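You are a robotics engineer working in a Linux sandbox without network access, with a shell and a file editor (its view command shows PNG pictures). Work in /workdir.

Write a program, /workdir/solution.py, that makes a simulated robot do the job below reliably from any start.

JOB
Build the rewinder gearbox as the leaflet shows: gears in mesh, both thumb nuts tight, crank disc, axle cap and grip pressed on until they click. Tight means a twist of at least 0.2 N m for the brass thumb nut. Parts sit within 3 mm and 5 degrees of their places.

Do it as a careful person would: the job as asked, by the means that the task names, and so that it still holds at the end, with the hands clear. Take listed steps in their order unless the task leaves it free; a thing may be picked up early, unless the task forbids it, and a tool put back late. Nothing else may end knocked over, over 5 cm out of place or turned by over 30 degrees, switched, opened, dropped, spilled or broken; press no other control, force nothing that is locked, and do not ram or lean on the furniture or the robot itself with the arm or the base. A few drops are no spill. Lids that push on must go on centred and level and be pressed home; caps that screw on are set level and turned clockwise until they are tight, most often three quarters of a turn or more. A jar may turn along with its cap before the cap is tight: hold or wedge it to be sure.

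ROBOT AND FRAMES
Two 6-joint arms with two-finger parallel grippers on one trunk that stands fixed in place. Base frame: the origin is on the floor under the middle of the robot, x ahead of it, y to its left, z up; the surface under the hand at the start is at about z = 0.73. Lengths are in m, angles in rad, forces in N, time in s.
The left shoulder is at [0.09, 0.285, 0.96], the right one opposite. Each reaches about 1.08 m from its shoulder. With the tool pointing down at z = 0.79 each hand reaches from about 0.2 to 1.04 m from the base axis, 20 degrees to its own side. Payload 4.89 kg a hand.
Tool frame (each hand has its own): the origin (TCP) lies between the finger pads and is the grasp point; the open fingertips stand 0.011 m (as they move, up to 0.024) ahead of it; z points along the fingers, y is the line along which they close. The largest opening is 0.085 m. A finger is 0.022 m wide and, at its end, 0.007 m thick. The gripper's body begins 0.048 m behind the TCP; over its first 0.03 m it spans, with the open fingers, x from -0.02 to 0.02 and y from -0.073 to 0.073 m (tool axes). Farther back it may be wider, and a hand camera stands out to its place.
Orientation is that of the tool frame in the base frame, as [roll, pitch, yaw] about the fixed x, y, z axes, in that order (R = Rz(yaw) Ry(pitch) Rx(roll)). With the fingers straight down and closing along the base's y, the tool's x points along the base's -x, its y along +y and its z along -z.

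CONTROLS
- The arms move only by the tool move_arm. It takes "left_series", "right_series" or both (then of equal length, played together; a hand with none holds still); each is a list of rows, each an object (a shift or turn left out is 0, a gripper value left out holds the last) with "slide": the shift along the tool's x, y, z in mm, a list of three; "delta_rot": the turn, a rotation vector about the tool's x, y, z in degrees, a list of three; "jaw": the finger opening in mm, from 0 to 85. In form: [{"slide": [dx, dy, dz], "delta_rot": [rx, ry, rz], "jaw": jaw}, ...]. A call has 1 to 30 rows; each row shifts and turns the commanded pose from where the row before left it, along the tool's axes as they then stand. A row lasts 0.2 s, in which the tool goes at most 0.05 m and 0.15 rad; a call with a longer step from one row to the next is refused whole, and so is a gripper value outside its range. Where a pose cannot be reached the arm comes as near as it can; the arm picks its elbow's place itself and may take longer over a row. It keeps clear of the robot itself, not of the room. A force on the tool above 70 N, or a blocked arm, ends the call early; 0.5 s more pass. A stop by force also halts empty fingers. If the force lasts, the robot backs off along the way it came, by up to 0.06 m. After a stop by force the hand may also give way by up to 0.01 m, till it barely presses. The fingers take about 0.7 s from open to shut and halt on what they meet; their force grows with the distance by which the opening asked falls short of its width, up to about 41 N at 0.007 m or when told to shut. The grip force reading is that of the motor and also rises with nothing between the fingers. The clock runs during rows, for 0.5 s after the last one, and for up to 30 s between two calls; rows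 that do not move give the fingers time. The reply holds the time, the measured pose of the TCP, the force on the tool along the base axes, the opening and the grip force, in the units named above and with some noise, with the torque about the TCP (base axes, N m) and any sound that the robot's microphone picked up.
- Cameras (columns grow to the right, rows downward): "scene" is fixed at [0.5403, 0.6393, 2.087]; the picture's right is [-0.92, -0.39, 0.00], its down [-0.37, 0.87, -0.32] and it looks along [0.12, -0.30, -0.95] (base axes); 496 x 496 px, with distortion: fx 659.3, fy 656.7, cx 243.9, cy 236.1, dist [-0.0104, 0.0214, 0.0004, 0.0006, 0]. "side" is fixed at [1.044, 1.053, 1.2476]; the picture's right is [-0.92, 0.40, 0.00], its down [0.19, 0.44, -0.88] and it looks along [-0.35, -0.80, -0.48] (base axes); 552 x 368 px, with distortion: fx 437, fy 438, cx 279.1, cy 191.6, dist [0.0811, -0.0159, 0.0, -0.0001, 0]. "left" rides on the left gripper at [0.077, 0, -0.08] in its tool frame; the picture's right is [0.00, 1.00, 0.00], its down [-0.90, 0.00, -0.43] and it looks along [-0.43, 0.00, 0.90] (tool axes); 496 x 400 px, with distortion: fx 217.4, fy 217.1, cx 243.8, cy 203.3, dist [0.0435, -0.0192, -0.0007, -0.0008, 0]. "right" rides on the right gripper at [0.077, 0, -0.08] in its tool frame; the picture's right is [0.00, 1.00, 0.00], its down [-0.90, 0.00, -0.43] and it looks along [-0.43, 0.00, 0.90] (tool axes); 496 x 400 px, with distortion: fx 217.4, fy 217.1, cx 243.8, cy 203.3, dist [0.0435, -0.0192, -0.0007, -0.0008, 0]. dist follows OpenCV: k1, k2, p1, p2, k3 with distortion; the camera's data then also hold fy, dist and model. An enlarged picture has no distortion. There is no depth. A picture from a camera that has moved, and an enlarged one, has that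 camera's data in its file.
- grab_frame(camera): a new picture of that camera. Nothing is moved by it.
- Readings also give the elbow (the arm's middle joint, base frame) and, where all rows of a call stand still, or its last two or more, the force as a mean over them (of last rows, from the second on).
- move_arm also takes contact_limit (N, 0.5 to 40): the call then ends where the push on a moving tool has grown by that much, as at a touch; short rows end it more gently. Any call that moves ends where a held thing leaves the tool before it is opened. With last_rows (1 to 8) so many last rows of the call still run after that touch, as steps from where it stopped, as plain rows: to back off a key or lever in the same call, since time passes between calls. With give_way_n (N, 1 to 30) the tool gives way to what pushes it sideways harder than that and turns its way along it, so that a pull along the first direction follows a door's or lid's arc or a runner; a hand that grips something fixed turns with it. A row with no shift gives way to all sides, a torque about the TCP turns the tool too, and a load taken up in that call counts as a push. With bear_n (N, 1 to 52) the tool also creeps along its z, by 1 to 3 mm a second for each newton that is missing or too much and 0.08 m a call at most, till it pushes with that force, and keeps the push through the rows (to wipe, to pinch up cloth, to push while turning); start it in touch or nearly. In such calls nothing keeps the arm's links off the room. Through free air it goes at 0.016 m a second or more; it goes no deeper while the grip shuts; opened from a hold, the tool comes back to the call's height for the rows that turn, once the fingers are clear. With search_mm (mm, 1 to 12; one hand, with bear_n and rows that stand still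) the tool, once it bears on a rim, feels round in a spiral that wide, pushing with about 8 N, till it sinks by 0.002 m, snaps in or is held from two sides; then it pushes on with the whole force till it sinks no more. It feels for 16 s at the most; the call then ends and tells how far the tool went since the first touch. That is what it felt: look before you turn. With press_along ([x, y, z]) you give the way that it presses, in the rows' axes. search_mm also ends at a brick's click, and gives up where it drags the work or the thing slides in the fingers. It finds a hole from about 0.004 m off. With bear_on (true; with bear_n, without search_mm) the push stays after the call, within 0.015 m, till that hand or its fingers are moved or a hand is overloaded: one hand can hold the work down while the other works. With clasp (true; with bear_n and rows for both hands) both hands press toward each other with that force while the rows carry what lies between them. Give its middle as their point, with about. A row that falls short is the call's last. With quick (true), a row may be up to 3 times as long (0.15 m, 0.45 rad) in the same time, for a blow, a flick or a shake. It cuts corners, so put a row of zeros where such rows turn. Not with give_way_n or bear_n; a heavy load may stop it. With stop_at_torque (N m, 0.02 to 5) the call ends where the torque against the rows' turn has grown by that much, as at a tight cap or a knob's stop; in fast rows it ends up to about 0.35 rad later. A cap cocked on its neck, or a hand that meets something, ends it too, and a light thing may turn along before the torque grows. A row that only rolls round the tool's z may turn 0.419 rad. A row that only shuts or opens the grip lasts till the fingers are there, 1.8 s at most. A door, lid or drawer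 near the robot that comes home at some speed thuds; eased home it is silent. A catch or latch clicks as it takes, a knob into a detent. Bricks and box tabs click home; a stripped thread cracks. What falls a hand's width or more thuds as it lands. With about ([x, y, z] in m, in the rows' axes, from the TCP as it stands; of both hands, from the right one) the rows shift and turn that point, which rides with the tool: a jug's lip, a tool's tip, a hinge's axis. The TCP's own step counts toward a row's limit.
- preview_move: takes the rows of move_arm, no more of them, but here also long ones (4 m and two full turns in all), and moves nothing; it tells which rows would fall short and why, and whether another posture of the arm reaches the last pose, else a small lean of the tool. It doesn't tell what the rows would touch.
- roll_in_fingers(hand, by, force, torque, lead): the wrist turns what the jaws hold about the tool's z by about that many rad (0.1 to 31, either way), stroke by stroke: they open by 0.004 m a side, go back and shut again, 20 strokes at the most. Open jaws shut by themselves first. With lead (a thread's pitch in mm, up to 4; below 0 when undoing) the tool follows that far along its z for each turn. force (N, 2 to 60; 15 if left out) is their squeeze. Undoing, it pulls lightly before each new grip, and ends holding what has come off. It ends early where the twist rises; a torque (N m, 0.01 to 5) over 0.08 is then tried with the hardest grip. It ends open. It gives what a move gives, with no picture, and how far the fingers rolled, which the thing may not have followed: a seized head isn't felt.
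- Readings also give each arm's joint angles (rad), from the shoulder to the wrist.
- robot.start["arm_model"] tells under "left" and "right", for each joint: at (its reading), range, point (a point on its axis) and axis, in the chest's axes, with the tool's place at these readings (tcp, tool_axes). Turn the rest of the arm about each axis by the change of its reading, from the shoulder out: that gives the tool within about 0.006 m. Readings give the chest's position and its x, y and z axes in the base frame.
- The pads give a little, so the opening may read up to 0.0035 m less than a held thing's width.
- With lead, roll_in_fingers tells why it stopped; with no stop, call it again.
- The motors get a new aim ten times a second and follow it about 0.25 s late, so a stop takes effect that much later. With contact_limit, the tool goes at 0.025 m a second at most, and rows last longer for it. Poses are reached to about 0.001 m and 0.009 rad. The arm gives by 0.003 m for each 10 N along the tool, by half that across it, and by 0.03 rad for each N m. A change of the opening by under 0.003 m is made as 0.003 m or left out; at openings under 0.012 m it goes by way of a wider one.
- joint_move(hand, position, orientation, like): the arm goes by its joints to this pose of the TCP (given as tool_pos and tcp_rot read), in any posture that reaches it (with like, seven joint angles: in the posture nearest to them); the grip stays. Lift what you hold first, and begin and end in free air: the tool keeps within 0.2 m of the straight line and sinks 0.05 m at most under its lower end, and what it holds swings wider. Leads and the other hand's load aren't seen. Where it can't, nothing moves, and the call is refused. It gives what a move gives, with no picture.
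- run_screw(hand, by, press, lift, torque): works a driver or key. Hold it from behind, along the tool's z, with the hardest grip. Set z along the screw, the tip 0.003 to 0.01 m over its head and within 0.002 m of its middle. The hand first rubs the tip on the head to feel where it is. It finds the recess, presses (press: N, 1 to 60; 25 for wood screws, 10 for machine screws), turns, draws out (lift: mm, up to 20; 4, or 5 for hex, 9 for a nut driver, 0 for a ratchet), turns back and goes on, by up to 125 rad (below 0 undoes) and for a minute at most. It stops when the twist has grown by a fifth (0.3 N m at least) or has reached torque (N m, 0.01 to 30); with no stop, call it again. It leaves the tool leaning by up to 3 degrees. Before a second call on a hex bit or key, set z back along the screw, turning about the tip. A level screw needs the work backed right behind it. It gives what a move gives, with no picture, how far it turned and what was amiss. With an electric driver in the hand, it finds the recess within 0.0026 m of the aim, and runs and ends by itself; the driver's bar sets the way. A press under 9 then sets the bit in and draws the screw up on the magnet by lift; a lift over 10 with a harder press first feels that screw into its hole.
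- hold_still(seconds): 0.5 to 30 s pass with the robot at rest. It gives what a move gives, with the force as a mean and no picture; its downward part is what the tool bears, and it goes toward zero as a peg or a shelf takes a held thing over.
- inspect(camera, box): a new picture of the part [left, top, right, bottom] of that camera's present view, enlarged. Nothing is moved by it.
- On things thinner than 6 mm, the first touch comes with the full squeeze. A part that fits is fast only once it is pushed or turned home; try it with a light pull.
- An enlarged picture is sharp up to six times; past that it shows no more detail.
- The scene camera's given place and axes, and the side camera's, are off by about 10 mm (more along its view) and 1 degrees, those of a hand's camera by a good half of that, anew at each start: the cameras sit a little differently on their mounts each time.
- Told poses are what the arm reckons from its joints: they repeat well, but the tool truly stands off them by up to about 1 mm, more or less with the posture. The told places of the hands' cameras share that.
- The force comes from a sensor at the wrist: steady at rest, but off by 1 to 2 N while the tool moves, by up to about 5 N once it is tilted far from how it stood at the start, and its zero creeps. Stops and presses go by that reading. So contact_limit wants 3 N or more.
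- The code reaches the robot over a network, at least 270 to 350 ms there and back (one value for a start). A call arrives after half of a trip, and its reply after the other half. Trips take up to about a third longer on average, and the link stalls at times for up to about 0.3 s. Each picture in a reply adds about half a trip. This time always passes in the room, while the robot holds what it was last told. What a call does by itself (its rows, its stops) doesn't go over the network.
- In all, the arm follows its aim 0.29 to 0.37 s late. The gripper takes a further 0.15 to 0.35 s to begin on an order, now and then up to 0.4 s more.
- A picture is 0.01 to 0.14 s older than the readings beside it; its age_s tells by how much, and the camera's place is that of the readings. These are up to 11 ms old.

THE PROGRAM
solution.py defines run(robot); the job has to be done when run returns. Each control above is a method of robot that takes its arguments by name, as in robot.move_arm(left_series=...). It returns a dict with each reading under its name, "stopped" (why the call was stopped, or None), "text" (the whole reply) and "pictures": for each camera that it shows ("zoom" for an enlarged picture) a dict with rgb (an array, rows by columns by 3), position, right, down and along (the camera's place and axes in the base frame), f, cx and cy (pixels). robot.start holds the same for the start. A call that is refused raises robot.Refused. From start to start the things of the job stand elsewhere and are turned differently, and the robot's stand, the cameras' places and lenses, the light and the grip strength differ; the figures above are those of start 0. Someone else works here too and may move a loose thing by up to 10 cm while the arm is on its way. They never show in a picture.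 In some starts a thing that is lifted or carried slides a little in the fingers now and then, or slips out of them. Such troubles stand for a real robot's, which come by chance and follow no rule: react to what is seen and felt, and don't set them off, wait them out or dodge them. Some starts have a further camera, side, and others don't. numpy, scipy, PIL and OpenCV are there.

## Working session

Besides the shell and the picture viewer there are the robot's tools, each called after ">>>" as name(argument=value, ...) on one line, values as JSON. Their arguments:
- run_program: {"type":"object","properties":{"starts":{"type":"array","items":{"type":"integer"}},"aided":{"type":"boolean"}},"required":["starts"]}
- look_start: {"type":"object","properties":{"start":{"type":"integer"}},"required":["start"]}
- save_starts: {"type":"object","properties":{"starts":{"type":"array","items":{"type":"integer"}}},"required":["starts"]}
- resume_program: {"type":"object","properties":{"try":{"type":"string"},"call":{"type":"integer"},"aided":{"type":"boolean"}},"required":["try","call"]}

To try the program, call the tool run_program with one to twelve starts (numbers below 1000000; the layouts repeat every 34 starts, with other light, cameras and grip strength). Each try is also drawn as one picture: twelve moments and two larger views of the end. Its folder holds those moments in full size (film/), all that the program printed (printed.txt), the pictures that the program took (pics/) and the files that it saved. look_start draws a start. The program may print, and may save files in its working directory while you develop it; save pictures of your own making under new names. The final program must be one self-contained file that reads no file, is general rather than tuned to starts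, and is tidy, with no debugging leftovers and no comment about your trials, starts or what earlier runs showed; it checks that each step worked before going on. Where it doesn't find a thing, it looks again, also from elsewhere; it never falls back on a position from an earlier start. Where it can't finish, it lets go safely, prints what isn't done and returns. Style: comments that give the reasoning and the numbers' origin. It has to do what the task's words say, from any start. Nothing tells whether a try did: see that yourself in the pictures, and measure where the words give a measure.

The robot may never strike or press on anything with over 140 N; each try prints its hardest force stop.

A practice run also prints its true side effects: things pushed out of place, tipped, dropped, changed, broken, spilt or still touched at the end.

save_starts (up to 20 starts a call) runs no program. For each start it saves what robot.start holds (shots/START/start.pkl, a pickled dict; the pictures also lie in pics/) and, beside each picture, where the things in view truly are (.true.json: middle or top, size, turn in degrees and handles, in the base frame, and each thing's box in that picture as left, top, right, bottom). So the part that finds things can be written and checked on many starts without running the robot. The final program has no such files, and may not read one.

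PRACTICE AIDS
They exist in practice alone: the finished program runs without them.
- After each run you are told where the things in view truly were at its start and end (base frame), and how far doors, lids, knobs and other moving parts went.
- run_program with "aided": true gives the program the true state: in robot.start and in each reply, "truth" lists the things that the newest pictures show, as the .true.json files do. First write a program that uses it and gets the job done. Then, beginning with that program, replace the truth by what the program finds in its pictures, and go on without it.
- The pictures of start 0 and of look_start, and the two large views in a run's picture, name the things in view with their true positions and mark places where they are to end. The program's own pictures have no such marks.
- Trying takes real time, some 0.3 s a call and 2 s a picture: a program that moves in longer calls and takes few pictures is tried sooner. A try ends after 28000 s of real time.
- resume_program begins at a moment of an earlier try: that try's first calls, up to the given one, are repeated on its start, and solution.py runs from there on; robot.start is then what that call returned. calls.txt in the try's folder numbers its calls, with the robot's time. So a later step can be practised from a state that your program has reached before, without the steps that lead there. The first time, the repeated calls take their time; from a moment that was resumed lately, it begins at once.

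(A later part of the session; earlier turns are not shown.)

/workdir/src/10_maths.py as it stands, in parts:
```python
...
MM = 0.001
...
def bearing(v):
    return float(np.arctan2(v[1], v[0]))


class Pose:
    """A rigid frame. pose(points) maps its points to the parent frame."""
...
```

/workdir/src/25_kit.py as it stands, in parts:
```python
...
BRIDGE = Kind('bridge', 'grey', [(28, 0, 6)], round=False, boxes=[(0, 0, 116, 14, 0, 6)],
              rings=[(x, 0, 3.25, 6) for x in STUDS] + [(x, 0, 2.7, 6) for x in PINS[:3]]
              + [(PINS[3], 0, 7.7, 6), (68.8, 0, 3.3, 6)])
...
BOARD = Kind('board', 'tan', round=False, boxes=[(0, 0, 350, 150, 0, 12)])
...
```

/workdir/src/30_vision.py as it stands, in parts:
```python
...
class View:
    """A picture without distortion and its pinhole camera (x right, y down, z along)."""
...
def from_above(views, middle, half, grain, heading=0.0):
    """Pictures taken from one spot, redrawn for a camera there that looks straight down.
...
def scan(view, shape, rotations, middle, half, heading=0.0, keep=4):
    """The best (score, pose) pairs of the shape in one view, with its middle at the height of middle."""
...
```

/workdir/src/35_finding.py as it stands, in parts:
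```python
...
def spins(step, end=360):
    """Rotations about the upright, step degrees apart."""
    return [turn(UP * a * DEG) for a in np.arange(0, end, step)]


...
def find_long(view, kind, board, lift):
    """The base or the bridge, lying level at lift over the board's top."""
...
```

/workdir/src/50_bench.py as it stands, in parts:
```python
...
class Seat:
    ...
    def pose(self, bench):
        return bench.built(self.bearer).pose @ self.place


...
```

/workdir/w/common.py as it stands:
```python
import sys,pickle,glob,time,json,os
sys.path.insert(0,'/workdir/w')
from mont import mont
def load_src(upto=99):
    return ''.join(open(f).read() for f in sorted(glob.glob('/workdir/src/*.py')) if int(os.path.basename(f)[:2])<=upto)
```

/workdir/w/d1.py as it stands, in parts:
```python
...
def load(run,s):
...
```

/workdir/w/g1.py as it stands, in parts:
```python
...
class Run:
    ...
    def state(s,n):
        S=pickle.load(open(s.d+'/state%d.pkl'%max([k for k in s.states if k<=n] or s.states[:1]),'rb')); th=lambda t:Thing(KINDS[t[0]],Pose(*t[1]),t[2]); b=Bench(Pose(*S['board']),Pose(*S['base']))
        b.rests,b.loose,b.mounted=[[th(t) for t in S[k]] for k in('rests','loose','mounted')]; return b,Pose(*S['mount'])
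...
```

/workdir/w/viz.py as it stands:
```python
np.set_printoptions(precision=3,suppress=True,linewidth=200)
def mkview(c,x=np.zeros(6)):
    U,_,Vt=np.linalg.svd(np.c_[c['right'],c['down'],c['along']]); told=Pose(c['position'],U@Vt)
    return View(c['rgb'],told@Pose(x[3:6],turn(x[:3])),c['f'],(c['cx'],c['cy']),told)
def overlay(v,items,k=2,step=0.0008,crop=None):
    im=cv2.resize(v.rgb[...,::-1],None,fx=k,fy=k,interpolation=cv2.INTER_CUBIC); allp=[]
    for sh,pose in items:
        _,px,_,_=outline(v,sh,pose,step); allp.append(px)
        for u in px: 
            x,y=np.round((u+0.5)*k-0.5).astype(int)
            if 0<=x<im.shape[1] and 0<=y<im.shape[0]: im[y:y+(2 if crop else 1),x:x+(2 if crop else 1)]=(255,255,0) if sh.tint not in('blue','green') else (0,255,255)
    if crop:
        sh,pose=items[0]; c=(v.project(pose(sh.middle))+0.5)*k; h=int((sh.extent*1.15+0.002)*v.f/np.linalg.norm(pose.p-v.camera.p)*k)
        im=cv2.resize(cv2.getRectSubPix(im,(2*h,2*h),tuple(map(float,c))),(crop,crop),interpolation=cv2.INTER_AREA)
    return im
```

```bash
cd /workdir && grep "examine bridge" runs/030_start27/log.txt | cut -c1-110; cat > w/s1.py <<'E'
import sys; sys.path.insert(0,'w')
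from g1 import *
def scene(name):
    d='/workdir/runs/'+name; f=sorted(glob.glob(d+'/scene*.pkl'),key=lambda f:int(re.findall(r'scene(\d+)',f)[0]))[0]
    vs=[View(cv2.imdecode(im,1),Pose(*t),ff,c,Pose(*t)) for im,t,ff,c in pickle.load(open(f,'rb'))]
    S=pickle.load(open(sorted(glob.glob(d+'/state*.pkl'),key=lambda f:int(re.findall(r'state(\d+)',f)[0]))[0],'rb'))
    err,board=Pose(*S['scene']),Pose(*S['board'])
    for v in vs: v.camera=err@v.told
    return from_above(vs[1:], board((0, -0.05, BOARD.height)), (0.54, 0.32), 0.6 * MM, bearing(board.R[:, 0])),board,Pose(*S['base'])
if __name__=='__main__':
    v,board,base=scene('030_start26')
    fits=find_long(v,BRIDGE,board,9*MM); print([(f.pose.p*1e3,f.share,f.colour,f.score) for f in fits])
    mid=board((0,0,BOARD.height+12*MM)); print([(s,p.p*1e3) for s,p in scan(v,BRIDGE,spins(2,180),mid,(.35,.2),bearing(board.R[:,0]),keep=8)])
    cv2.imwrite('/tmp/m.png',cv2.resize(v.rgb[...,::-1],None,fx=.6,fy=.6,interpolation=cv2.INTER_AREA))
E
python3 w/s1.py
```

```text
58 111s examine bridge sure 0.49/0.66 [637.6  403.01 749.57] tilt 13 low 12.8
421 859s examine bridge sure 0.56/0.65 [640.45 403.04 754.86] tilt 0 low 21.9
[(array([888.48, 299.94, 751.47]), np.float64(0.3812497412913453), 0.4849780201911926, np.float64(32.41574696917389))]
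[(np.float64(715.7716565263001), array([887.75, 299.88, 751.47])), (np.float64(694.907530966398), array([870.76, 283.23, 751.47])), (np.float64(683.7123750559103), array([849.14, 262.05, 751.47])), (np.float64(579.4172177867626), array([787.37, 201.51, 751.47])), (np.float64(574.9990705561685), array([764.21, 178.81, 751.47])), (np.float64(525.1269802747433), array([976.08, 416.72, 751.47])), (np.float64(494.5033525067258), array([782.31, 608.27, 751.47])), (np.float64(491.1013870574678), array([910.54, 285.89, 751.47]))]
```

View /tmp/m.png

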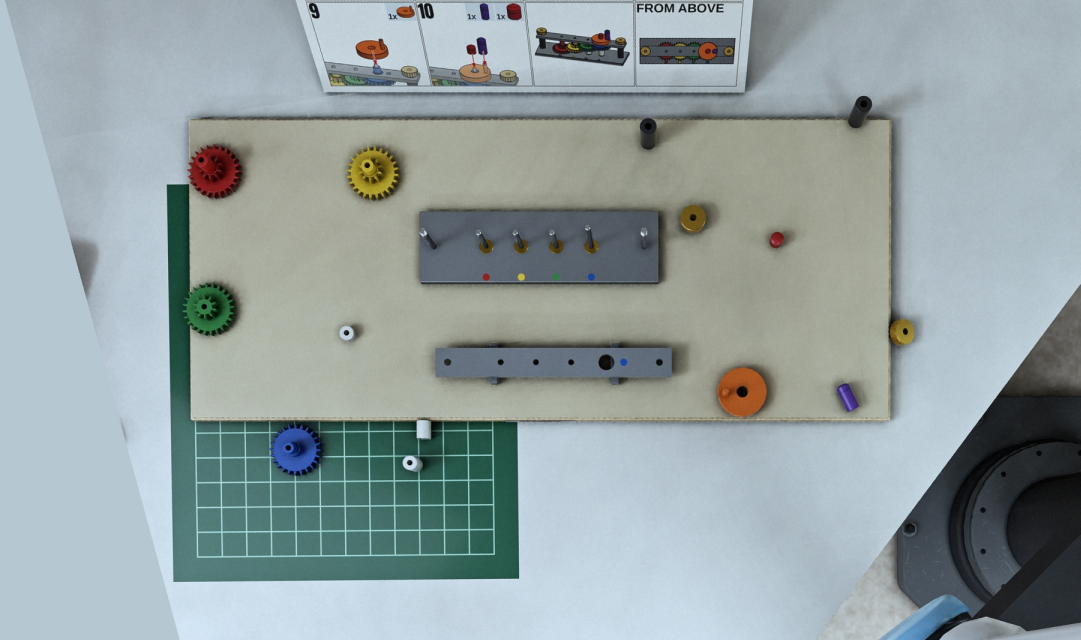

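```bash
cd /workdir && wc -l src/*.py && cat w/mk.py && cat w/ed.py && cat x/dev.py && cat x/r1.py && cat w/s1.py
```

```text
    84 src/10_maths.py
   126 src/20_shapes.py
    81 src/25_kit.py
   281 src/30_vision.py
   188 src/35_finding.py
   182 src/40_arm.py
   371 src/50_bench.py
    76 src/60_eye.py
   328 src/70_worker.py
   192 src/80_handler.py
   324 src/90_builder.py
  2233 total
import sys; sys.path.insert(0,'/workdir/w')
from common import load_src
s=load_src(int(sys.argv[1]))+''.join('\n\n'+open(f).read() for f in sys.argv[2:])
compile(s,'solution.py','exec'); open('/workdir/solution.py','w').write(s)
def sub(path, old, new):
    path='/workdir/'+path
    s=open(path).read(); assert s.count(old)==1,(path,old[:60],s.count(old)); open(path,'w').write(s.replace(old,new))
def between(path, start, end, new):
    path='/workdir/'+path
    s=open(path).read(); assert s.count(start)==1,(path,start,s.count(start)); i=s.index(start); j=s.index(end,i+1) if end else len(s)
    open(path,'w').write(s[:i]+new+s[j:])
# ---- development harness (never part of the final file) ----
import pickle,time,copyreg,traceback,os,sys
np.set_printoptions(precision=2,suppress=True,linewidth=200)
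KINDS={k.name:k for k in (BASE,BRIDGE,RED,YELLOW,GREEN,BLUE,SHORT,MEDIUM,TALL,PILLAR,NUT,DISC,CAP,GRIP,BOARD,LEAFLET,RESTS)}
LOG=open('log.txt','w'); SHOT=[0]
class Spy:
    def __init__(s,r): s.r=r; s.start=r.start; s.n=0; s.Refused=r.Refused; s.clock=r.start.get('clock',0); s.truth=r.start.get('truth')
    def __getattr__(s,name):
        f=getattr(s.r,name)
        def call(**k):
            d=f(**k); s.n+=1; s.clock=d.get('clock',s.clock); s.truth=d.get('truth',s.truth)
            extra=[l for l in d['text'].split('\n') if l and not l.startswith(('left_','right_','chest','clock','truth','left joints','right joints','stopped'))] if name!='inspect' else []
            if (d.get('stopped') and 'as much as was asked' not in d['stopped']) or extra: log('   ~',name,{a:b for a,b in k.items() if 'series' not in a},d.get('stopped'),extra)
            return d
        return call
SPY=[None]
def log(*a):
    print('%d %.0fs'%(SPY[0].n,SPY[0].clock),*a,file=LOG,flush=True)
def draw(views,shape,pose,tag):
    ims=[]
    for v in views:
        im=cv2.resize(v.rgb[...,::-1],None,fx=1,fy=1).copy()
        for u in outline(v,shape,pose,0.001 if shape.extent<0.1 else 0.002)[1]:
            x,y=np.round(u).astype(int)
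            if 0<=x<im.shape[1] and 0<=y<im.shape[0]: im[y:y+2,x:x+2]=(255,255,0) if shape.tint not in('blue','green') else (0,255,255)
        ims.append(cv2.copyMakeBorder(im,0,max(0,400-im.shape[0]),0,0,0)[:400])
    os.makedirs('ov',exist_ok=True); cv2.imwrite('ov/%04d_%s.jpg'%(SPY[0].n,tag),np.hstack(ims))
FITS=[]
_refine=refine
def refine(views,shape,pose,*a,**k):
    f=_refine(views,shape,pose,*a,**k); FITS.append((views,shape,f)); del FITS[:-60]; return f
def bestfit(kind):
    c=[x for x in FITS if x[1] is kind and x[0] is FITS[-1][0]] or FITS[-1:]; return max(c,key=lambda x:x[2].score)
def hook(cls,name,after=None,before=None):
    f=getattr(cls,name)
    def g(self,*a,**k):
        st=before(self,*a) if before else None
        try: r=f(self,*a,**k)
        except Trouble as e:
            if not hasattr(e,'seen'): e.seen=1; log('TROUBLE in',name,e); ERR.append(str(e)[:40])
            raise
        if after: after(self,r,st,*a)
        return r
    setattr(cls,name,g)
ERR=[]
def a_exam(w,r,st,t):
    v,k,f=FITS[-1]; log('examine',k.name,'sure' if t.sure else 'GONE','%.2f/%.2f'%(f.share,f.colour),f.pose(k.middle)*1e3,'tilt %.0f low %.1f'%(angle_between(f.pose.axis,UP)/DEG,lowest(k,f.pose)*1e3-730)); draw(v,k,f.pose,'ex')
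def a_pick(w,r,st,t,g):
    v,k,f=FITS[-1]; log('pick',k.name,r,'%.2f'%f.share,'shift',(f.pose(k.middle)-st)*1e3,'tilt %.0f lean %.0f w %.1f/%.1f'%(angle_between(g.tool.axis,-UP)/DEG,g.lean/DEG,g.width*1e3,w.arm.opening*1e3),w.load and w.load.pose.p*1e3); draw(v,k,f.pose,'pick')
    if not r: ERR.append('pick '+k.name)
def a_load(w,r,st):
    v,k,f=bestfit(w.load.kind); log('  load','%.2f'%f.share,w.load.pose.p*1e3,'axis',w.load.pose.axis[:2]/DEG,'at',r and w.bench.base.pose.local(r.p)*1e3, '' if k.round or not r else 'yaw %.2f'%(wrap(bearing(r.R[:,0])-bearing(w.bench.base.pose.R[:,0]))/DEG)); draw(v,k,f.pose,'load')
def a_track(w,r,st):
    v,k,f=bestfit(FITS[-1][1]); log('  base',r,'%.2f'%f.share,len(v),st.local(f.pose.p)*1e3,turn_vector(st.R.T@f.pose.R)/DEG); draw(v,k,f.pose,'base')
def a_seat(w,r,st,seat):
    v,k,f=bestfit(seat.kind); log('seat',k.name,bool(r),'%.2f/%.2f'%(f.share,f.colour),seat.pose(w.bench).local(f.pose.p)*1e3,'tilt %.1f'%(angle_between(f.pose.axis,UP)/DEG)); draw(v,k,f.pose,'seat')
hook(Surveyor,'examine',a_exam); hook(Handler,'pick',a_pick,lambda w,t,g:t.middle); hook(Handler,'measure_load',a_load); hook(Surveyor,'track_base',a_track,lambda w:w.bench.base.pose)
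hook(Builder,'inspect_seat',a_seat); hook(Builder,'work_down',lambda w,r,st,seat,b,lift:log('lift %.0f lower'%(lift*1e3),seat.kind.name,'%.1f'%(r*1e3)))
hook(Handler,'set_down',lambda w,r,st:log('set down',w.bench.loose[-1].middle*1e3,'tilt %.0f'%(w.bench.loose[-1].tilt/DEG)))
hook(Arm,'feel',lambda a,r,st,shift,*x:log('  feel %.1f left %.1f'%(np.linalg.norm(shift)*1e3,r*1e3),'dF',a.force-st),lambda a,*x:a.force)
hook(Builder,'step'); hook(Surveyor,'travel'); hook(Surveyor,'looks_from_afar',lambda *a:log('AFAR')); hook(Surveyor,'looks_from_above',lambda *a:log('ABOVE'))
_go=Arm.go
def go(a,*goals,**k):
    try: return _go(a,*goals,**k)
    except Trouble:
        P=Posture(goals[-1]); log('go failed',goals[-1].p*1e3,goals[-1].axis,'off',(a.pose.p-goals[-1].p)*1e3,turn_vector(a.pose.R@goals[-1].R.T)/DEG,'stretch %.3f roll %.2f in %.2f'%(P.stretch,P.roll,P.inward)); raise
Arm.go=go
pk=lambda P:(P.p,P.R)
def save(w,i,tag=''):
    th=lambda t:(t.kind.name,pk(t.pose),t.sure,[(v.rgb,pk(v.camera),v.f,v.centre,pk(v.told)) for v in t.views] if i==0 else [])
    b=w.bench; pickle.dump(dict(n=SPY[0].n,i=i,board=pk(b.board.pose),base=pk(b.base.pose),rests=[th(t) for t in b.rests],loose=[th(t) for t in b.loose],mounted=[th(t) for t in b.mounted],mount=pk(w.eye.mount),scene=pk(w.scene_error),aim=pk(w.arm.aim),
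      load=w.load and th(w.load),grasp=w.grasp and (w.grasp.width,w.grasp.opening,w.grasp.lean),held=w.grasp and pk(w.grasp.held)),open('state%d.pkl'%SPY[0].n,'wb')); log('=== STEP',i,tag,'state%d'%SPY[0].n)
def restore(robot,path):
    S=pickle.load(open(path,'rb')); robot.start=dict(robot.start); robot.start['pictures']=pickle.load(open('/workdir/shots/0/start.pkl','rb'))['pictures']
    if 'left_tool_pos' not in robot.start: robot.start.update({k:v for k,v in robot.hold_still(seconds=0.5).items() if k!='pictures'})
    w=Builder(robot); th=lambda t:Thing(KINDS[t[0]],Pose(*t[1]),t[2]); b=w.bench=Bench(Pose(*S['board']),levelled(Pose(*S['base'])))
    b.rests,b.loose,b.mounted=[[th(t) for t in S[k]] for k in('rests','loose','mounted')]; w.eye.mount=Pose(*S['mount']); w.scene_error=Pose(*S['scene']); w.arm.aim=Pose(*S['aim'])
    for t,se in zip(b.mounted,STEPS[:12]): t.pose=se.pose(b)
    if S['load'] : w.load=th(S['load']); w.grasp=Grasp(None,*S['grasp'],0); w.grasp.held=Pose(*S['held']); w.grasp.shut=w.arm.opening
    robot.n+=S['n']; return w,S['i']
_sv=Surveyor.scene_views
def scene_views(w):
    whole,tiles=_sv(w); pickle.dump([(cv2.imencode('.png',v.rgb)[1],pk(v.told),v.f,v.centre) for v in [whole]+tiles],open('scene%d.pkl'%SPY[0].n,'wb')); return whole,tiles
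Surveyor.scene_views=scene_views
hook(Surveyor,'measure_mount',lambda w,r,st:log('mount',r,'guess',st.p*1e3,'%.0f'%(bearing(st.R[:,0])/DEG),'got',w.bench.base.pose.p*1e3),lambda w:w.bench.base.pose)

hook(Builder,'twist_home',lambda w,r,st:log('  borne %.2f'%r)); hook(Builder,'recover',lambda w,r,st:log('recovered, load',bool(w.load)))
hook(Builder,'press',lambda w,r,st,seat:log('pressed',w.arm.force,w.bench.base.pose.local(w.arm.pose.p)*1e3,'w %.1f'%(w.arm.opening*1e3)))
hook(Handler,'bring_base_near',lambda w,r,st:log('base near',(w.bench.base.pose.p-st.p)*1e3),lambda w:w.bench.base.pose)
def a_sight(w,r,st):
    if 1:
        v,k,f=bestfit(DISC); log('  disc %.2f yaw %.1f'%(f.share,wrap(bearing(f.pose.R[:,0])-bearing(w.bench.base.pose.R[:,0]))/DEG)); draw(v,k,f.pose,'disc')
hook(Builder,'track_crank',a_sight)
_persist=Builder.persist
def persist(w,action,*a):
    if a: save(w,STEPS.index(a[0]),a[0].kind.name)
    return _persist(w,action,*a)
Builder.persist=persist
_run=run
_step=Builder.step
def step(w,seat):
    if NEG and not w.setbacks: w.inspect_seat(seat); log('NEGATIVE')
    return _step(w,seat)
Builder.step=step
NEG=False
def run(robot):
    robot=SPY[0]=Spy(robot)
    try: _run(robot)
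    except Exception as e:
        log(traceback.format_exc()); print(repr(e))
    log('END'); print(ERR)

_travel=Surveyor.travel
def travel(w,goal,jaw=None):
    try: return _travel(w,goal,jaw)
    except Trouble as e:
        if 'no clear' in str(e): save(w,-1,'noway'); pickle.dump((pk(goal),jaw,w.arm.opening),open('noway%d.pkl'%SPY[0].n,'wb'))
        raise
Surveyor.travel=travel
import sys; sys.path.insert(0,'w')
from g1 import *
def scene(name):
    d='/workdir/runs/'+name; f=sorted(glob.glob(d+'/scene*.pkl'),key=lambda f:int(re.findall(r'scene(\d+)',f)[0]))[0]
    vs=[View(cv2.imdecode(im,1),Pose(*t),ff,c,Pose(*t)) for im,t,ff,c in pickle.load(open(f,'rb'))]
    S=pickle.load(open(sorted(glob.glob(d+'/state*.pkl'),key=lambda f:int(re.findall(r'state(\d+)',f)[0]))[0],'rb'))
    err,board=Pose(*S['scene']),Pose(*S['board'])
    for v in vs: v.camera=err@v.told
    return from_above(vs[1:], board((0, -0.05, BOARD.height)), (0.54, 0.32), 0.6 * MM, bearing(board.R[:, 0])),board,Pose(*S['base'])
if __name__=='__main__':
    v,board,base=scene('030_start26')
    fits=find_long(v,BRIDGE,board,9*MM); print([(f.pose.p*1e3,f.share,f.colour,f.score) for f in fits])
    mid=board((0,0,BOARD.height+12*MM)); print([(s,p.p*1e3) for s,p in scan(v,BRIDGE,spins(2,180),mid,(.35,.2),bearing(board.R[:,0]),keep=8)])
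    cv2.imwrite('/tmp/m.png',cv2.resize(v.rgb[...,::-1],None,fx=.6,fy=.6,interpolation=cv2.INTER_AREA))
```

```bash
cd /workdir && cat src/70_worker.py
```

```text
# ---------------------------------------------------------------------------
# Getting about, and keeping track of the parts
# ---------------------------------------------------------------------------

# Both hands out of the scene camera's sight of the board, and a high place from which all is in reach.
RIGHT_PARK = np.array([0.33, -0.25, 1.2])
LEFT_PARKS = (Pose((0.25, 0.75, 1.05), pointing(0.7)), Pose((0.25, 0.12, 1.15), pointing(-0.7)))
HUB = Pose((0.58, 0.42, 1.02), pointing(0))
# The hand's turn and lean, and the base's place in the tool's frame (mm), for measuring the camera's mount.
MOUNT_LOOKS = ((0, 0, (0, 0, 180)), (0, 0, (50, 110, 130)), (0, 0, (50, -110, 130)), (0, -.4, (0, 0, 140)),
               (-1.3, 0, (-40, 0, 130)), (-1.3, .3, (60, 0, 150)), (-2.6, 0, (70, 0, 130)), (-2.6, -.4, (0, 0, 130)),
               (0, .3, (0, 0, 150)), (1.3, 0, (70, 0, 130)), (2.6, 0, (30, 90, 130)), (2.6, -.4, (30, -70, 130)))
# The board and the table around it, in squares (middle, half side) of the board's frame.
PATCHES = [((x, y), (0.125, 0.125)) for x in (-0.375, -0.125, 0.125, 0.375) for y in (-0.2, 0.05)]


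def levelled(pose, z=None):
    return Pose((*pose.p[:2], pose.p[2] if z is None else z), turn(UP * bearing(pose.R[:, 0])))


def family(kind):
    """The kinds that the scene camera can mistake for this one."""
    return (SHORT, MEDIUM, TALL) if kind.tint == 'white' else (kind,)


class Surveyor:
    """Moves the left hand clear of all that is known, and finds things with the two cameras."""

    def __init__(self, robot):
        self.robot = robot
        self.arm = Arm(robot, 'left')
        self.eye = Eye(robot, self.arm)
        self.bench = None
        self.scene_error = Pose()     # takes the scene camera from its told pose to its true one
        self.load = None              # the part in the hand; its pose is in the tool's frame
        self.empty = []               # (tint, place) where a close look showed nothing

    def room(self, tool, opening):
        room = self.bench.room(tool, opening)
        if self.load:
            room = min(room, self.bench.gaps((tool @ self.load.pose)(self.load.kind.skin)).min())
        return room

    def underside(self, tool):
        fingers = tool(finger_ends(self.arm.opening, self.arm.opening))[:, 2].min()
        return min(fingers, lowest(self.load.kind, tool @ self.load.pose)) if self.load else fingers

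    def is_clear(self, route, openings):
        """A way must keep 12 mm from everything, less only near its ends.

        It also passes over the tallest loose part (38 mm), since one may have been moved unseen.
        """
        start, goal = self.arm.aim, route[-1]
        path = [pose for a, b in zip([start] + route, route) for pose in blend(a, b, 12 * MM, 0.1)]
        for pose in path:
            climbs = [self.underside(end) - MM + 0.6 * np.linalg.norm((pose.p - end.p)[:2]) for end in (start, goal)]
            if not Posture(pose).possible(-0.002) or self.underside(pose) < min(self.bench.top + 43 * MM, *climbs):
                return False
        for opening in openings:
            ends = [(end, self.room(end, opening)) for end in (start, goal)]
            for pose in path:
                need = min(12 * MM, *(room - MM + 0.15 * np.linalg.norm(pose.p - end.p) for end, room in ends))
                if self.room(pose, opening) < need:
                    return False
        return True

    def travel(self, goal, jaw=None):
        """Go by the lowest way that is clear, so that a part that slips out does not fall far."""
        start = self.arm.aim
        routes = [[goal]]
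        for height in self.bench.top + np.array([0.07, 0.095, 0.125, 0.16, 0.22]):
            rise = [max(height - pose.p[2], 0) for pose in (start, goal)]
            for lift in (lambda tool, by: tool.shifted(UP * by), backed):
                routes.append([within_reach(lift(start, rise[0])), within_reach(lift(goal, rise[1])), goal])
        routes += [[route[0], HUB, *route[1:]] for route in routes[3:]]
        for route in routes:
            if self.is_clear(route, {self.arm.opening, jaw or self.arm.opening}):
                return self.arm.go(*route, jaw=jaw, step=0.025 if self.load else 0.04)
        raise Trouble('no clear way')

    def scene_views(self):
        """The whole picture of the scene camera, and 16 enlarged tiles that overlap a little."""
        side = self.robot.start['pictures']['scene']['rgb'].shape[0]
        corners = np.linspace(0, side - side // 4 - 6, 4)
        boxes = [[0, 0, side, side]] + [[x, y, x + side // 4 + 6, y + side // 4 + 6] for x in corners for y in corners]
        views = [view_of(self.robot.inspect(camera='scene', box=box)['pictures']['zoom']) for box in boxes]
        for view in views:
            view.camera = self.scene_error @ view.told
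        return views[0], views[1:]

    def mosaic(self, tiles, board):
        for tile in tiles:
            tile.camera = self.scene_error @ tile.told
        return from_above(tiles, board((0, -0.05, BOARD.height)), (0.54, 0.32), 0.6 * MM, bearing(board.R[:, 0]))

    def survey(self):
        """Find the board and the base, take the cameras' errors out, and note where the parts seem to be."""
        right = Arm(self.robot, 'right')
        right.play([Pose(p, right.aim.R) for p in np.linspace(right.aim.p, RIGHT_PARK, 16)[1:]])
        for park in LEFT_PARKS:
            self.arm.go(park)
            self.scene_error = Pose()
            whole, tiles = self.scene_views()
            seen = find_board(whole, tiles)
            if not seen:
                continue
            board = levelled(seen, TABLE_HEIGHT)
            self.scene_error = board @ seen.inverse()
            for guess in find_long(self.mosaic(tiles, board), BASE, board, 0)[:2]:
                self.bench = Bench(board, guess.pose)
                if self.measure_mount():
                    change = levelled(self.bench.base.pose) @ guess.pose.inverse()
                    self.scene_error = change @ self.scene_error
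                    self.bench.board.pose = change @ board
                    return self.note_parts([(self.mosaic(tiles, self.bench.board.pose), PATCHES)], LOOSE_KINDS)
            self.arm.go(HUB)
        raise Trouble('the base was not found')

    def measure_mount(self):
        """Look at the base from all round. Gives its pose and the error of the camera's mount."""
        bench, looks = self.bench, []
        bench.base.sure = False
        self.eye.mount = Pose()
        self.arm.go(HUB)
        for turned, lean, stand in MOUNT_LOOKS:
            base = bench.base.pose
            point = base(UP * 18 * MM)
            heading, outward = Posture(Pose(point, DOWNWARD)).azimuth, level(bearing(point - SHOULDER) + np.pi / 2)
            axes = (turn(-outward * more) @ leaning(heading + turned, lean) for more in np.arange(0, 1, 0.05))
            tools = (Pose(point - R @ stand * MM, R) for R in axes)
            tool = next((t for t in tools if Posture(t).possible(0.005) and bench.room(t, OPEN) > 15 * MM), None)
            if not tool:
                continue
            self.travel(tool, OPEN)
            view = self.eye.zoom(base(BASE.corners), 10 * MM if looks else 30 * MM)
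            guess = search([view], BASE, [turn(UP * a * DEG) @ base.R for a in (-2, 0, 2)], base(BASE.middle),
                           20 * MM if looks else 45 * MM, base.p[2] + PLUS_MINUS * 12 * MM)[0]
            fit = refine([view], BASE, guess, (5, 3, 2, 1.2, 0.7, 0.4, 0.3), stiff((50, 50, 20), (1, 1, 9)))
            if fit.share > 0.4:
                looks.append((view, edge_matches(view, BASE, fit.pose, 0.4 * MM, 1.5 * MM)))
                self.eye.mount, bench.base.pose, error = fit_mount(looks, self.eye.mount,
                                                                   base if looks[1:] else fit.pose)
        if len(looks) < 5 or error > 0.5 * MM:
            return False
        bench.base.pose = levelled(right_way_round([view for view, _ in looks], BASE, bench.base.pose))
        bench.base.sure = True
        return True

    def missing(self, kind):
        """How many of the kind's family are neither mounted, nor in the hand, nor seen from close by."""
        known = [t for t in [*self.bench.loose, *self.bench.mounted, self.load] if t and t.sure]
        return sum(k.count - sum(t.kind is k for t in known) for k in family(kind))

    def is_new(self, kind, middle):
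        """Whether a sighting is not of a known thing, of the leaflet's drawings or of a place found empty."""
        bench = self.bench
        others = [t for t in bench.loose + bench.mounted if t.kind.tint == kind.tint or t.sure and t in bench.loose]
        return (bench.board.pose.local(middle)[1] < LEAFLET_FOOT.p[1] + 13 * MM
                and all(t.kind.distance(t.pose.local(middle)) > (3 if t.kind.tint != kind.tint else 7) * MM
                        for t in others)
                and all(tint != kind.tint or np.linalg.norm((place - middle)[:2]) > 12 * MM
                        for tint, place in self.empty))

    def note_parts(self, looks, kinds, on_base=False):
        """Put the likeliest places of the missing parts on the bench. A look is a view and its patches."""
        bench, board = self.bench, self.bench.board.pose
        for kind in kinds:
            wanted = self.missing(kind) - sum(not t.sure and t.kind in family(kind) for t in bench.loose)
            found = []
            for view, patches in looks if wanted > 0 else ():
                if kind is BRIDGE:
                    found += [(fit.score, fit.pose) for fit in find_long(view, BRIDGE, board, 9 * MM)]
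                else:
                    found += sightings(view, kind, board, patches)
            for _, pose in sorted(found, key=lambda f: -f[0]):
                middle = pose(kind.middle)
                if wanted and self.is_new(kind, middle) and (on_base or not self.over_base(middle)):
                    bench.loose.append(Thing(kind, pose, sure=False))
                    wanted -= 1

    def over_base(self, point, margin=0.0):
        return (np.abs(self.bench.base.pose.local(point)[:2]) < BASE.boxes[0, 2:4] + margin).all()

    def screens(self, thing, distance=0.1):
        return [t for t in self.bench.near(thing.middle, distance) if t is not thing and t.sure] + self.in_hand()

    def in_hand(self):
        return [Thing(self.load.kind, self.arm.aim @ self.load.pose)] if self.load else []

    def close_look(self, thing, margin):
        return self.eye.zoom(thing.pose(thing.kind.corners), margin, self.screens(thing))

    def examine(self, thing):
        """Look at a loose part from two sides, or three. It ends sure, or is struck off the bench."""
        bench, views = self.bench, []
        thing.sure = False
        floor = (bench.table - 3 * MM, bench.top + (60 if self.over_base(thing.middle, 15 * MM) else 11) * MM)

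        def possible(kind, pose):
            return bench.gaps(pose(kind.skin), skip=bench.loose).min() > -4.5 * MM

        for _ in range(4):
            self.travel(self.eye.viewpoint(bench, thing, [view.camera.p - thing.middle for view in views]))
            views.append(self.close_look(thing, 22 * MM))
            if len(views) < 2:
                continue
            kind, fit = identify(views[-2:], family(thing.kind), thing.middle, 22 * MM, floor, possible)
            twins = [t for t in bench.loose + bench.mounted if t.sure and t.kind.tint == kind.tint
                     and np.linalg.norm(t.middle - fit.pose(kind.middle)) < 6 * MM]
            if twins or fit.colour < 0.1 or fit.share < 0.2:
                break
            # A part that is found far from where the views were aimed is cut off in them.
            framed = np.linalg.norm(fit.pose(kind.middle) - thing.middle) < 15 * MM
            # The bridge's long edges also fit when it is shifted along them; then its dot does not.
            marked = kind is not BRIDGE or dot_likeness(views[-2:], fit.pose, [BRIDGE_DOT]) > 0.3
            if fit.share > 0.42 and framed and marked and possible(kind, fit.pose):
                thing.kind, thing.pose, thing.sure, thing.views = kind, fit.pose, True, views[-2:]
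                if kind is BRIDGE and lowest(BRIDGE, fit.pose) > bench.top + 6 * MM:
                    bench.rests = bench.rests or [Thing(RESTS, fit.pose)]
                return
            thing.pose = fit.pose.shifted(fit.pose(kind.middle) - fit.pose(thing.kind.middle))
        bench.loose.remove(thing)
        self.empty.append((thing.kind.tint, thing.middle))

    def examine_all(self):
        while any(not t.sure for t in self.bench.loose):
            self.examine(min((t for t in self.bench.loose if not t.sure),
                             key=lambda t: np.linalg.norm(t.middle - self.arm.aim.p)))

    def looks_from_afar(self):
        self.travel(LEFT_PARKS[0])
        return [(self.mosaic(self.scene_views()[1], self.bench.board.pose), PATCHES)]

    def looks_from_above(self):
        """The hand's camera over each patch in turn; it sees what is hidden from the scene camera."""
        looks = []
        for middle, half in PATCHES:
            point = self.bench.board.pose((*middle, BOARD.height))
            heading, outward = Posture(Pose(point, DOWNWARD)).azimuth, level(bearing(point - SHOULDER) + np.pi / 2)
            tools = (Pose(point - R @ (0.06, 0, 0.2), R)
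                     for R in (pointing(heading, -outward * lean) for lean in np.arange(0, 1, 0.1)))
            tool = next((t for t in tools if Posture(t).possible(0.01) and self.room(t, OPEN) > 15 * MM), None)
            if tool:
                self.travel(tool)
                looks.append((self.eye.zoom(point, 1.3 * half[0]), [(middle, half)]))
        return looks

    def locate(self, kind):
        """A loose part of this kind that has been seen from close by. Searches till there is one."""
        bench, looks = self.bench, None
        for take_looks in (None, self.looks_from_afar, None, None, self.looks_from_above, None, None):
            if take_looks:
                looks = take_looks()
            if looks:
                self.note_parts(looks, [kind], on_base=True)
            self.examine_all()
            found = [t for t in bench.loose if t.kind is kind]
            if found:
                self.empty = []
                # One that has come to lie on the base goes first, since it is in the way of the other.
                return min(found, key=lambda t: (not self.over_base(t.middle),
                                                 t.tilt + np.linalg.norm(t.middle - SHOULDER)))
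            if self.missing(kind) <= 0:
                # The family is complete without it, so one of the others was misjudged or has been moved.
                for thing in bench.loose:
                    thing.sure &= thing.kind not in family(kind)
        self.empty = []
        raise Trouble(f'the {kind.name} was not found')

    def base_views(self):
        """The gearbox in two or three enlarged pictures, as far as the camera has it in view."""
        bench, views = self.bench, []
        screens = [t for t in self.screens(bench.base) if t not in bench.mounted]
        for x in (-80, 0, 80):
            piece = bench.base.pose(np.array([(x + a, b, 8) for a in (-40, 40) for b in (-35, 35)]) * MM)
            if self.eye.lens.covers(self.eye.pixels(self.arm.aim, piece)).sum() >= 2:
                views.append(self.eye.zoom(piece, 8 * MM, screens))
        return views

    def track_base(self):
        """Take the base's pose anew from where the hand is. Returns whether it was made out."""
        bench, views, shape = self.bench, self.base_views(), self.bench.gearbox()
        pose, weights = bench.base.pose, stiff((5, 5, 0.7), (0.15, 0.15, 3))
        fit = best(refine(views, shape, pose, reaches, weights) for reaches in ((2.5, 1.5, 0.8, 0.5, 0.3), (0.8, 0.5, 0.3)))
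        if views and fit.share < 0.55:
            guesses = search(views, shape, [turn(UP * a * DEG) @ pose.R for a in range(-12, 13, 2)], pose(shape.middle),
                             25 * MM, pose.p[2] + PLUS_MINUS * MM, keep=2)
            fit = best([fit] + [refine(views, shape, levelled(guess, pose.p[2]), (4, 2.5, 1.5, 0.8, 0.5, 0.3), weights)
                                for guess in guesses])
        # The long edges alone give a share of up to 0.5, so it takes more to believe that the base has moved.
        moved = np.linalg.norm(fit.pose(BASE.corners) - pose(BASE.corners), axis=1).max() > 2.5 * MM
        if fit.share < (0.55 if moved else 0.42):
            return False
        bench.base_is_at(levelled(fit.pose))
        return True

    def find_base(self):
        """Track the base from two sides. If it has been moved far, the scene camera tells where to look."""
        bench, rays = self.bench, []
        last = bench.base.pose

        def places():
            yield last
            view, _ = self.looks_from_afar()[0]
            for fit in find_long(view, bench.gearbox(), bench.board.pose, 0)[:2]:
                yield levelled(fit.pose, last.p[2])

        try:
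            for place, _ in ((place, side) for place in places() for side in range(2)):
                bench.base_is_at(place)
                self.travel(self.eye.viewpoint(bench, bench.base, rays[-1:]))
                rays.append(self.eye.camera(self.arm.aim).p - bench.base.middle)
                if self.track_base():
                    last = bench.base.pose
                    return
        finally:
            bench.base_is_at(last)
        raise Trouble('the base was not found')

    def base_stands(self):
        """Take the base's pose anew. Returns whether it was within 6 mm of where it was thought to be."""
        before = self.bench.base.pose
        if not self.track_base():
            self.find_base()
            return False
        return np.linalg.norm(before(BASE.corners) - self.bench.base.pose(BASE.corners), axis=1).max() < 6 * MM
```

```bash
cd /workdir && cat src/35_finding.py
```

```text
# ---------------------------------------------------------------------------
# Finding things in pictures
# ---------------------------------------------------------------------------

HALF_TURN = turn(UP * np.pi)
PLUS_MINUS = np.array([-1, 1])


def spins(step, end=360):
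    """Rotations about the upright, step degrees apart."""
    return [turn(UP * a * DEG) for a in np.arange(0, end, step)]


def tilts(step, low, high):
    """Rotations that spread a part's axis evenly between two angles (degrees) from the upright."""
    return [turn(level(a) * tilt * DEG) for tilt in np.arange(low, high + 1, step)
            for a in np.linspace(0, 2 * np.pi, max(1, round(360 * np.sin(tilt * DEG) / step)), endpoint=False)]


def stiff(shift, tilt, axes=np.eye(3)):
    """Stiffness for refine from how far (mm, degrees) the pose may be off along and about these axes.

    The edges of one picture share much of their error, so each counts as 0.5 mm off.
    """
    weights = (0.5 * MM / np.r_[np.multiply(shift, MM), np.multiply(tilt, DEG)]) ** 2
    frame = np.kron(np.eye(2), axes)
    return frame @ np.diag(weights) @ frame.T


ON_THE_LEVEL = stiff((50, 50, 0.01), (0.01, 0.01, 50))


def best(fits):
    return max(fits, key=lambda fit: fit.score)


def dot_likeness(views, pose, dots):
    """How well the pictures show these (tint, place in mm) dots of a thing at pose."""
    total = 0.0
    for view, (tint, place) in itertools.product(views, dots):
        pixels = view.project(pose(circle(*place[:2], 1.5, place[2], 8)[0] * MM))
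        if view.covers(pixels).all():
            column, row = np.round(pixels).astype(int).T
            total += likeness(view.rgb[row, column][None], tint).mean()
    return total


def right_way_round(views, kind, pose):
    """The base and the bridge have the same outline when turned end for end; their dots tell."""
    dots = [BRIDGE_DOT] + [('black', (PINS[3], y, 6)) for y in (-4.5, 4.5)] if kind is BRIDGE else BASE_DOTS
    return max((pose, pose @ Pose(R=HALF_TURN)), key=lambda p: dot_likeness(views, p, dots))


def find_board(whole, tiles):
    """The board in the scene camera's frame, with its y toward the leaflet, away from the arm."""
    middle = whole.on_plane(whole.centre, TABLE_HEIGHT)
    guesses = scan(whole, BOARD, spins(2, 180), middle, (0.3, 0.3), keep=2)
    if not guesses:
        return None
    fit = best(refine([whole], BOARD, pose, (16, 10, 6, 4), stiff((30, 30, 5), (0.3, 0.3, 9)))
               for _, pose in guesses)
    pose = refine(tiles, BOARD, fit.pose, (6, 4, 2.5, 1.5, 1), stiff((30, 30, 10), (0.7, 0.7, 9))).pose
    if pose.R[:, 1] @ (pose.p - SHOULDER) < 0:
        pose = pose @ Pose(R=HALF_TURN)
    return pose if fit.share > 0.3 else None


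def find_long(view, kind, board, lift):
    """The base or the bridge, lying level at lift over the board's top."""
    middle = board((0, 0, BOARD.height + lift + kind.height / 2))
    guesses = scan(view, kind, spins(2, 180 if kind is BRIDGE else 360), middle, (0.35, 0.2),
                   bearing(board.R[:, 0]), keep=3)
    fits = []
    for _, pose in guesses:
        pose = refine([view], kind, pose, (6, 4, 2.5, 1.5), ON_THE_LEVEL).pose
        fits.append(refine([view], kind, right_way_round([view], kind, pose), (1.5, 1), ON_THE_LEVEL))
    # The row of pins or holes also fits fairly well when it is shifted by one of them.
    return sorted((fit for fit in fits if not any(
        other.score > fit.score and np.linalg.norm(other.pose.p - fit.pose.p) < 0.08 for other in fits)),
        key=lambda fit: -fit.score)


def resting_ways(kind):
    """The orientations to scan for. Flat parts look much the same when they lean."""
    if kind is DISC:
        return spins(60)
    if kind.teeth:
        return [np.eye(3)]
    if kind is NUT:
        return [np.eye(3)] + tilts(45, 55, 55)
    return [np.eye(3)] + [R @ turn(EY * np.pi / 2) for R in spins(20, 180)]


def sightings(view, kind, board, patches):
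    """(score, pose) of the likely places of a small part, in patches (middle, half) of the board's frame."""
    found = []
    for middle, half in patches:
        for _, group in itertools.groupby(resting_ways(kind), lambda R: round(R[2, 2], 2)):
            group = list(group)
            rise = -((kind.corners - kind.middle) @ group[0][2]).min()
            for score, pose in scan(view, kind, group, board(np.r_[middle, BOARD.height + rise]), half,
                                    bearing(board.R[:, 0])):
                # Beside the board it stands lower, and so farther along the ray.
                ray = pose(kind.middle) - view.camera.p
                if (np.abs(board.local(pose(kind.middle))[:2]) > BOARD.boxes[0, 2:4]).any():
                    pose = pose.shifted(ray * BOARD.height / -ray[2])
                found.append((score, pose))
    return sorted(found, key=lambda f: -f[0])


@functools.lru_cache(maxsize=None)
def all_ways(kind):
    """Orientations close enough together that one of them is near any that the part may have."""
    if kind is BRIDGE:
        return spins(3, 180)
    if kind is DISC:
        return [R @ S for R in tilts(20, 0, 60) + tilts(20, 160, 180) for S in spins(45)]
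    return tilts(15, 0, 90 if kind.reversible else 180)


def lowest(kind, pose):
    return pose(kind.corners)[:, 2].min()


def flipped(kind, pose):
    """The part turned over, with its widest stretch where it was."""
    return pose.turned(turn(pose.R[:, 0] * np.pi), pose(UP * kind.holds[0, 1:].mean()))


def phases(kind, pose):
    """A gear's teeth are 15 degrees apart; the fine fit finds them from a third of that."""
    return [pose @ Pose(R=turn(UP * a * DEG)) for a in ((0, 5, 10) if kind.teeth else (0,))]


def settle(views, kind, pose):
    """The fine fit from a coarse pose. The wide parts need a finer search first."""
    if kind.teeth or kind is DISC:
        turns = [turn(UP * a * DEG) for a in ((0,) if kind.teeth else (-15, 0, 15))]
        nearby = [R @ pose.R @ S for R in tilts(5, 0, 10) for S in turns]
        pose = search(views, kind, nearby, pose(kind.middle), 5 * MM, lowest(kind, pose) + PLUS_MINUS * 6 * MM)[0]
    return best(refine(views, kind, start) for start in phases(kind, pose))


def squared_up(views, kind, pose):
    """A part that is nearly upright, or upside down, stands on a flat face. The thin bridge shows its lean poorly."""
    if kind.reversible and pose.axis[2] < 0:
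        pose = flipped(kind, pose)
    if abs(pose.axis[2]) > np.cos((10 if kind is BRIDGE else 4) * DEG):
        pose = pose.turned(swing(pose.axis, UP * np.sign(pose.axis[2])), pose(kind.middle))
    return refine(views, kind, pose, (0.7, 0.4, 0.3), stiff((9, 9, 9), (0.01, 0.01, 9)))


def identify(views, kinds, middle, span, floor, possible):
    """(kind, fit) of the part that best explains the views near middle. possible(kind, pose) sifts the fits."""
    found = []
    for kind in kinds:
        poses = search(views, kind, all_ways(kind), middle, span, floor, keep=4)
        if not kind.reversible and kind is not BRIDGE:
            poses += [flipped(kind, pose) for pose in poses[:2]]
        found += [(kind, settle(views, kind, pose)) for pose in poses]
    kind, fit = max(found, key=lambda f: (possible(f[0], f[1].pose), f[1].score))
    return kind, squared_up(views, kind, right_way_round(views, kind, fit.pose) if kind is BRIDGE else fit.pose)


def fit_mount(looks, mount, base):
    """The hand camera's error on its mount, and the base's pose, that explain all looks at the base.

    A look is a view and its edge matches. Turning the hand about its own axis tells the mount's
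    shift across that axis, leaning it tells the shift along it, and shifting it tells the mount's turn.
    """
    def posed(x):
        return Pose(x[:3], turn(x[3:6])), Pose(base.p + x[6:9], turn(x[9:]) @ base.R)

    def errors(x):
        mount, base = posed(x)
        found = []
        for view, (points, pixels, normals, weights, _) in looks:
            view.camera = view.told @ mount
            found.append(misfit(view, base, points, pixels, normals) * weights / MM)
        found = np.concatenate(found)
        # Stray edges count less, and what the looks don't tell yet stays near the told mount.
        return np.r_[found / (1 + (found / 0.2) ** 2) ** 0.25, x[:3] / (2 * MM), x[3:6] / (0.2 * DEG)]

    x = np.r_[mount.p, turn_vector(mount.R), np.zeros(6)]
    x = least_squares(errors, x, x_scale=0.01, max_nfev=18).x
    return (*posed(x), float(np.median(np.abs(errors(x)))) * MM)
```

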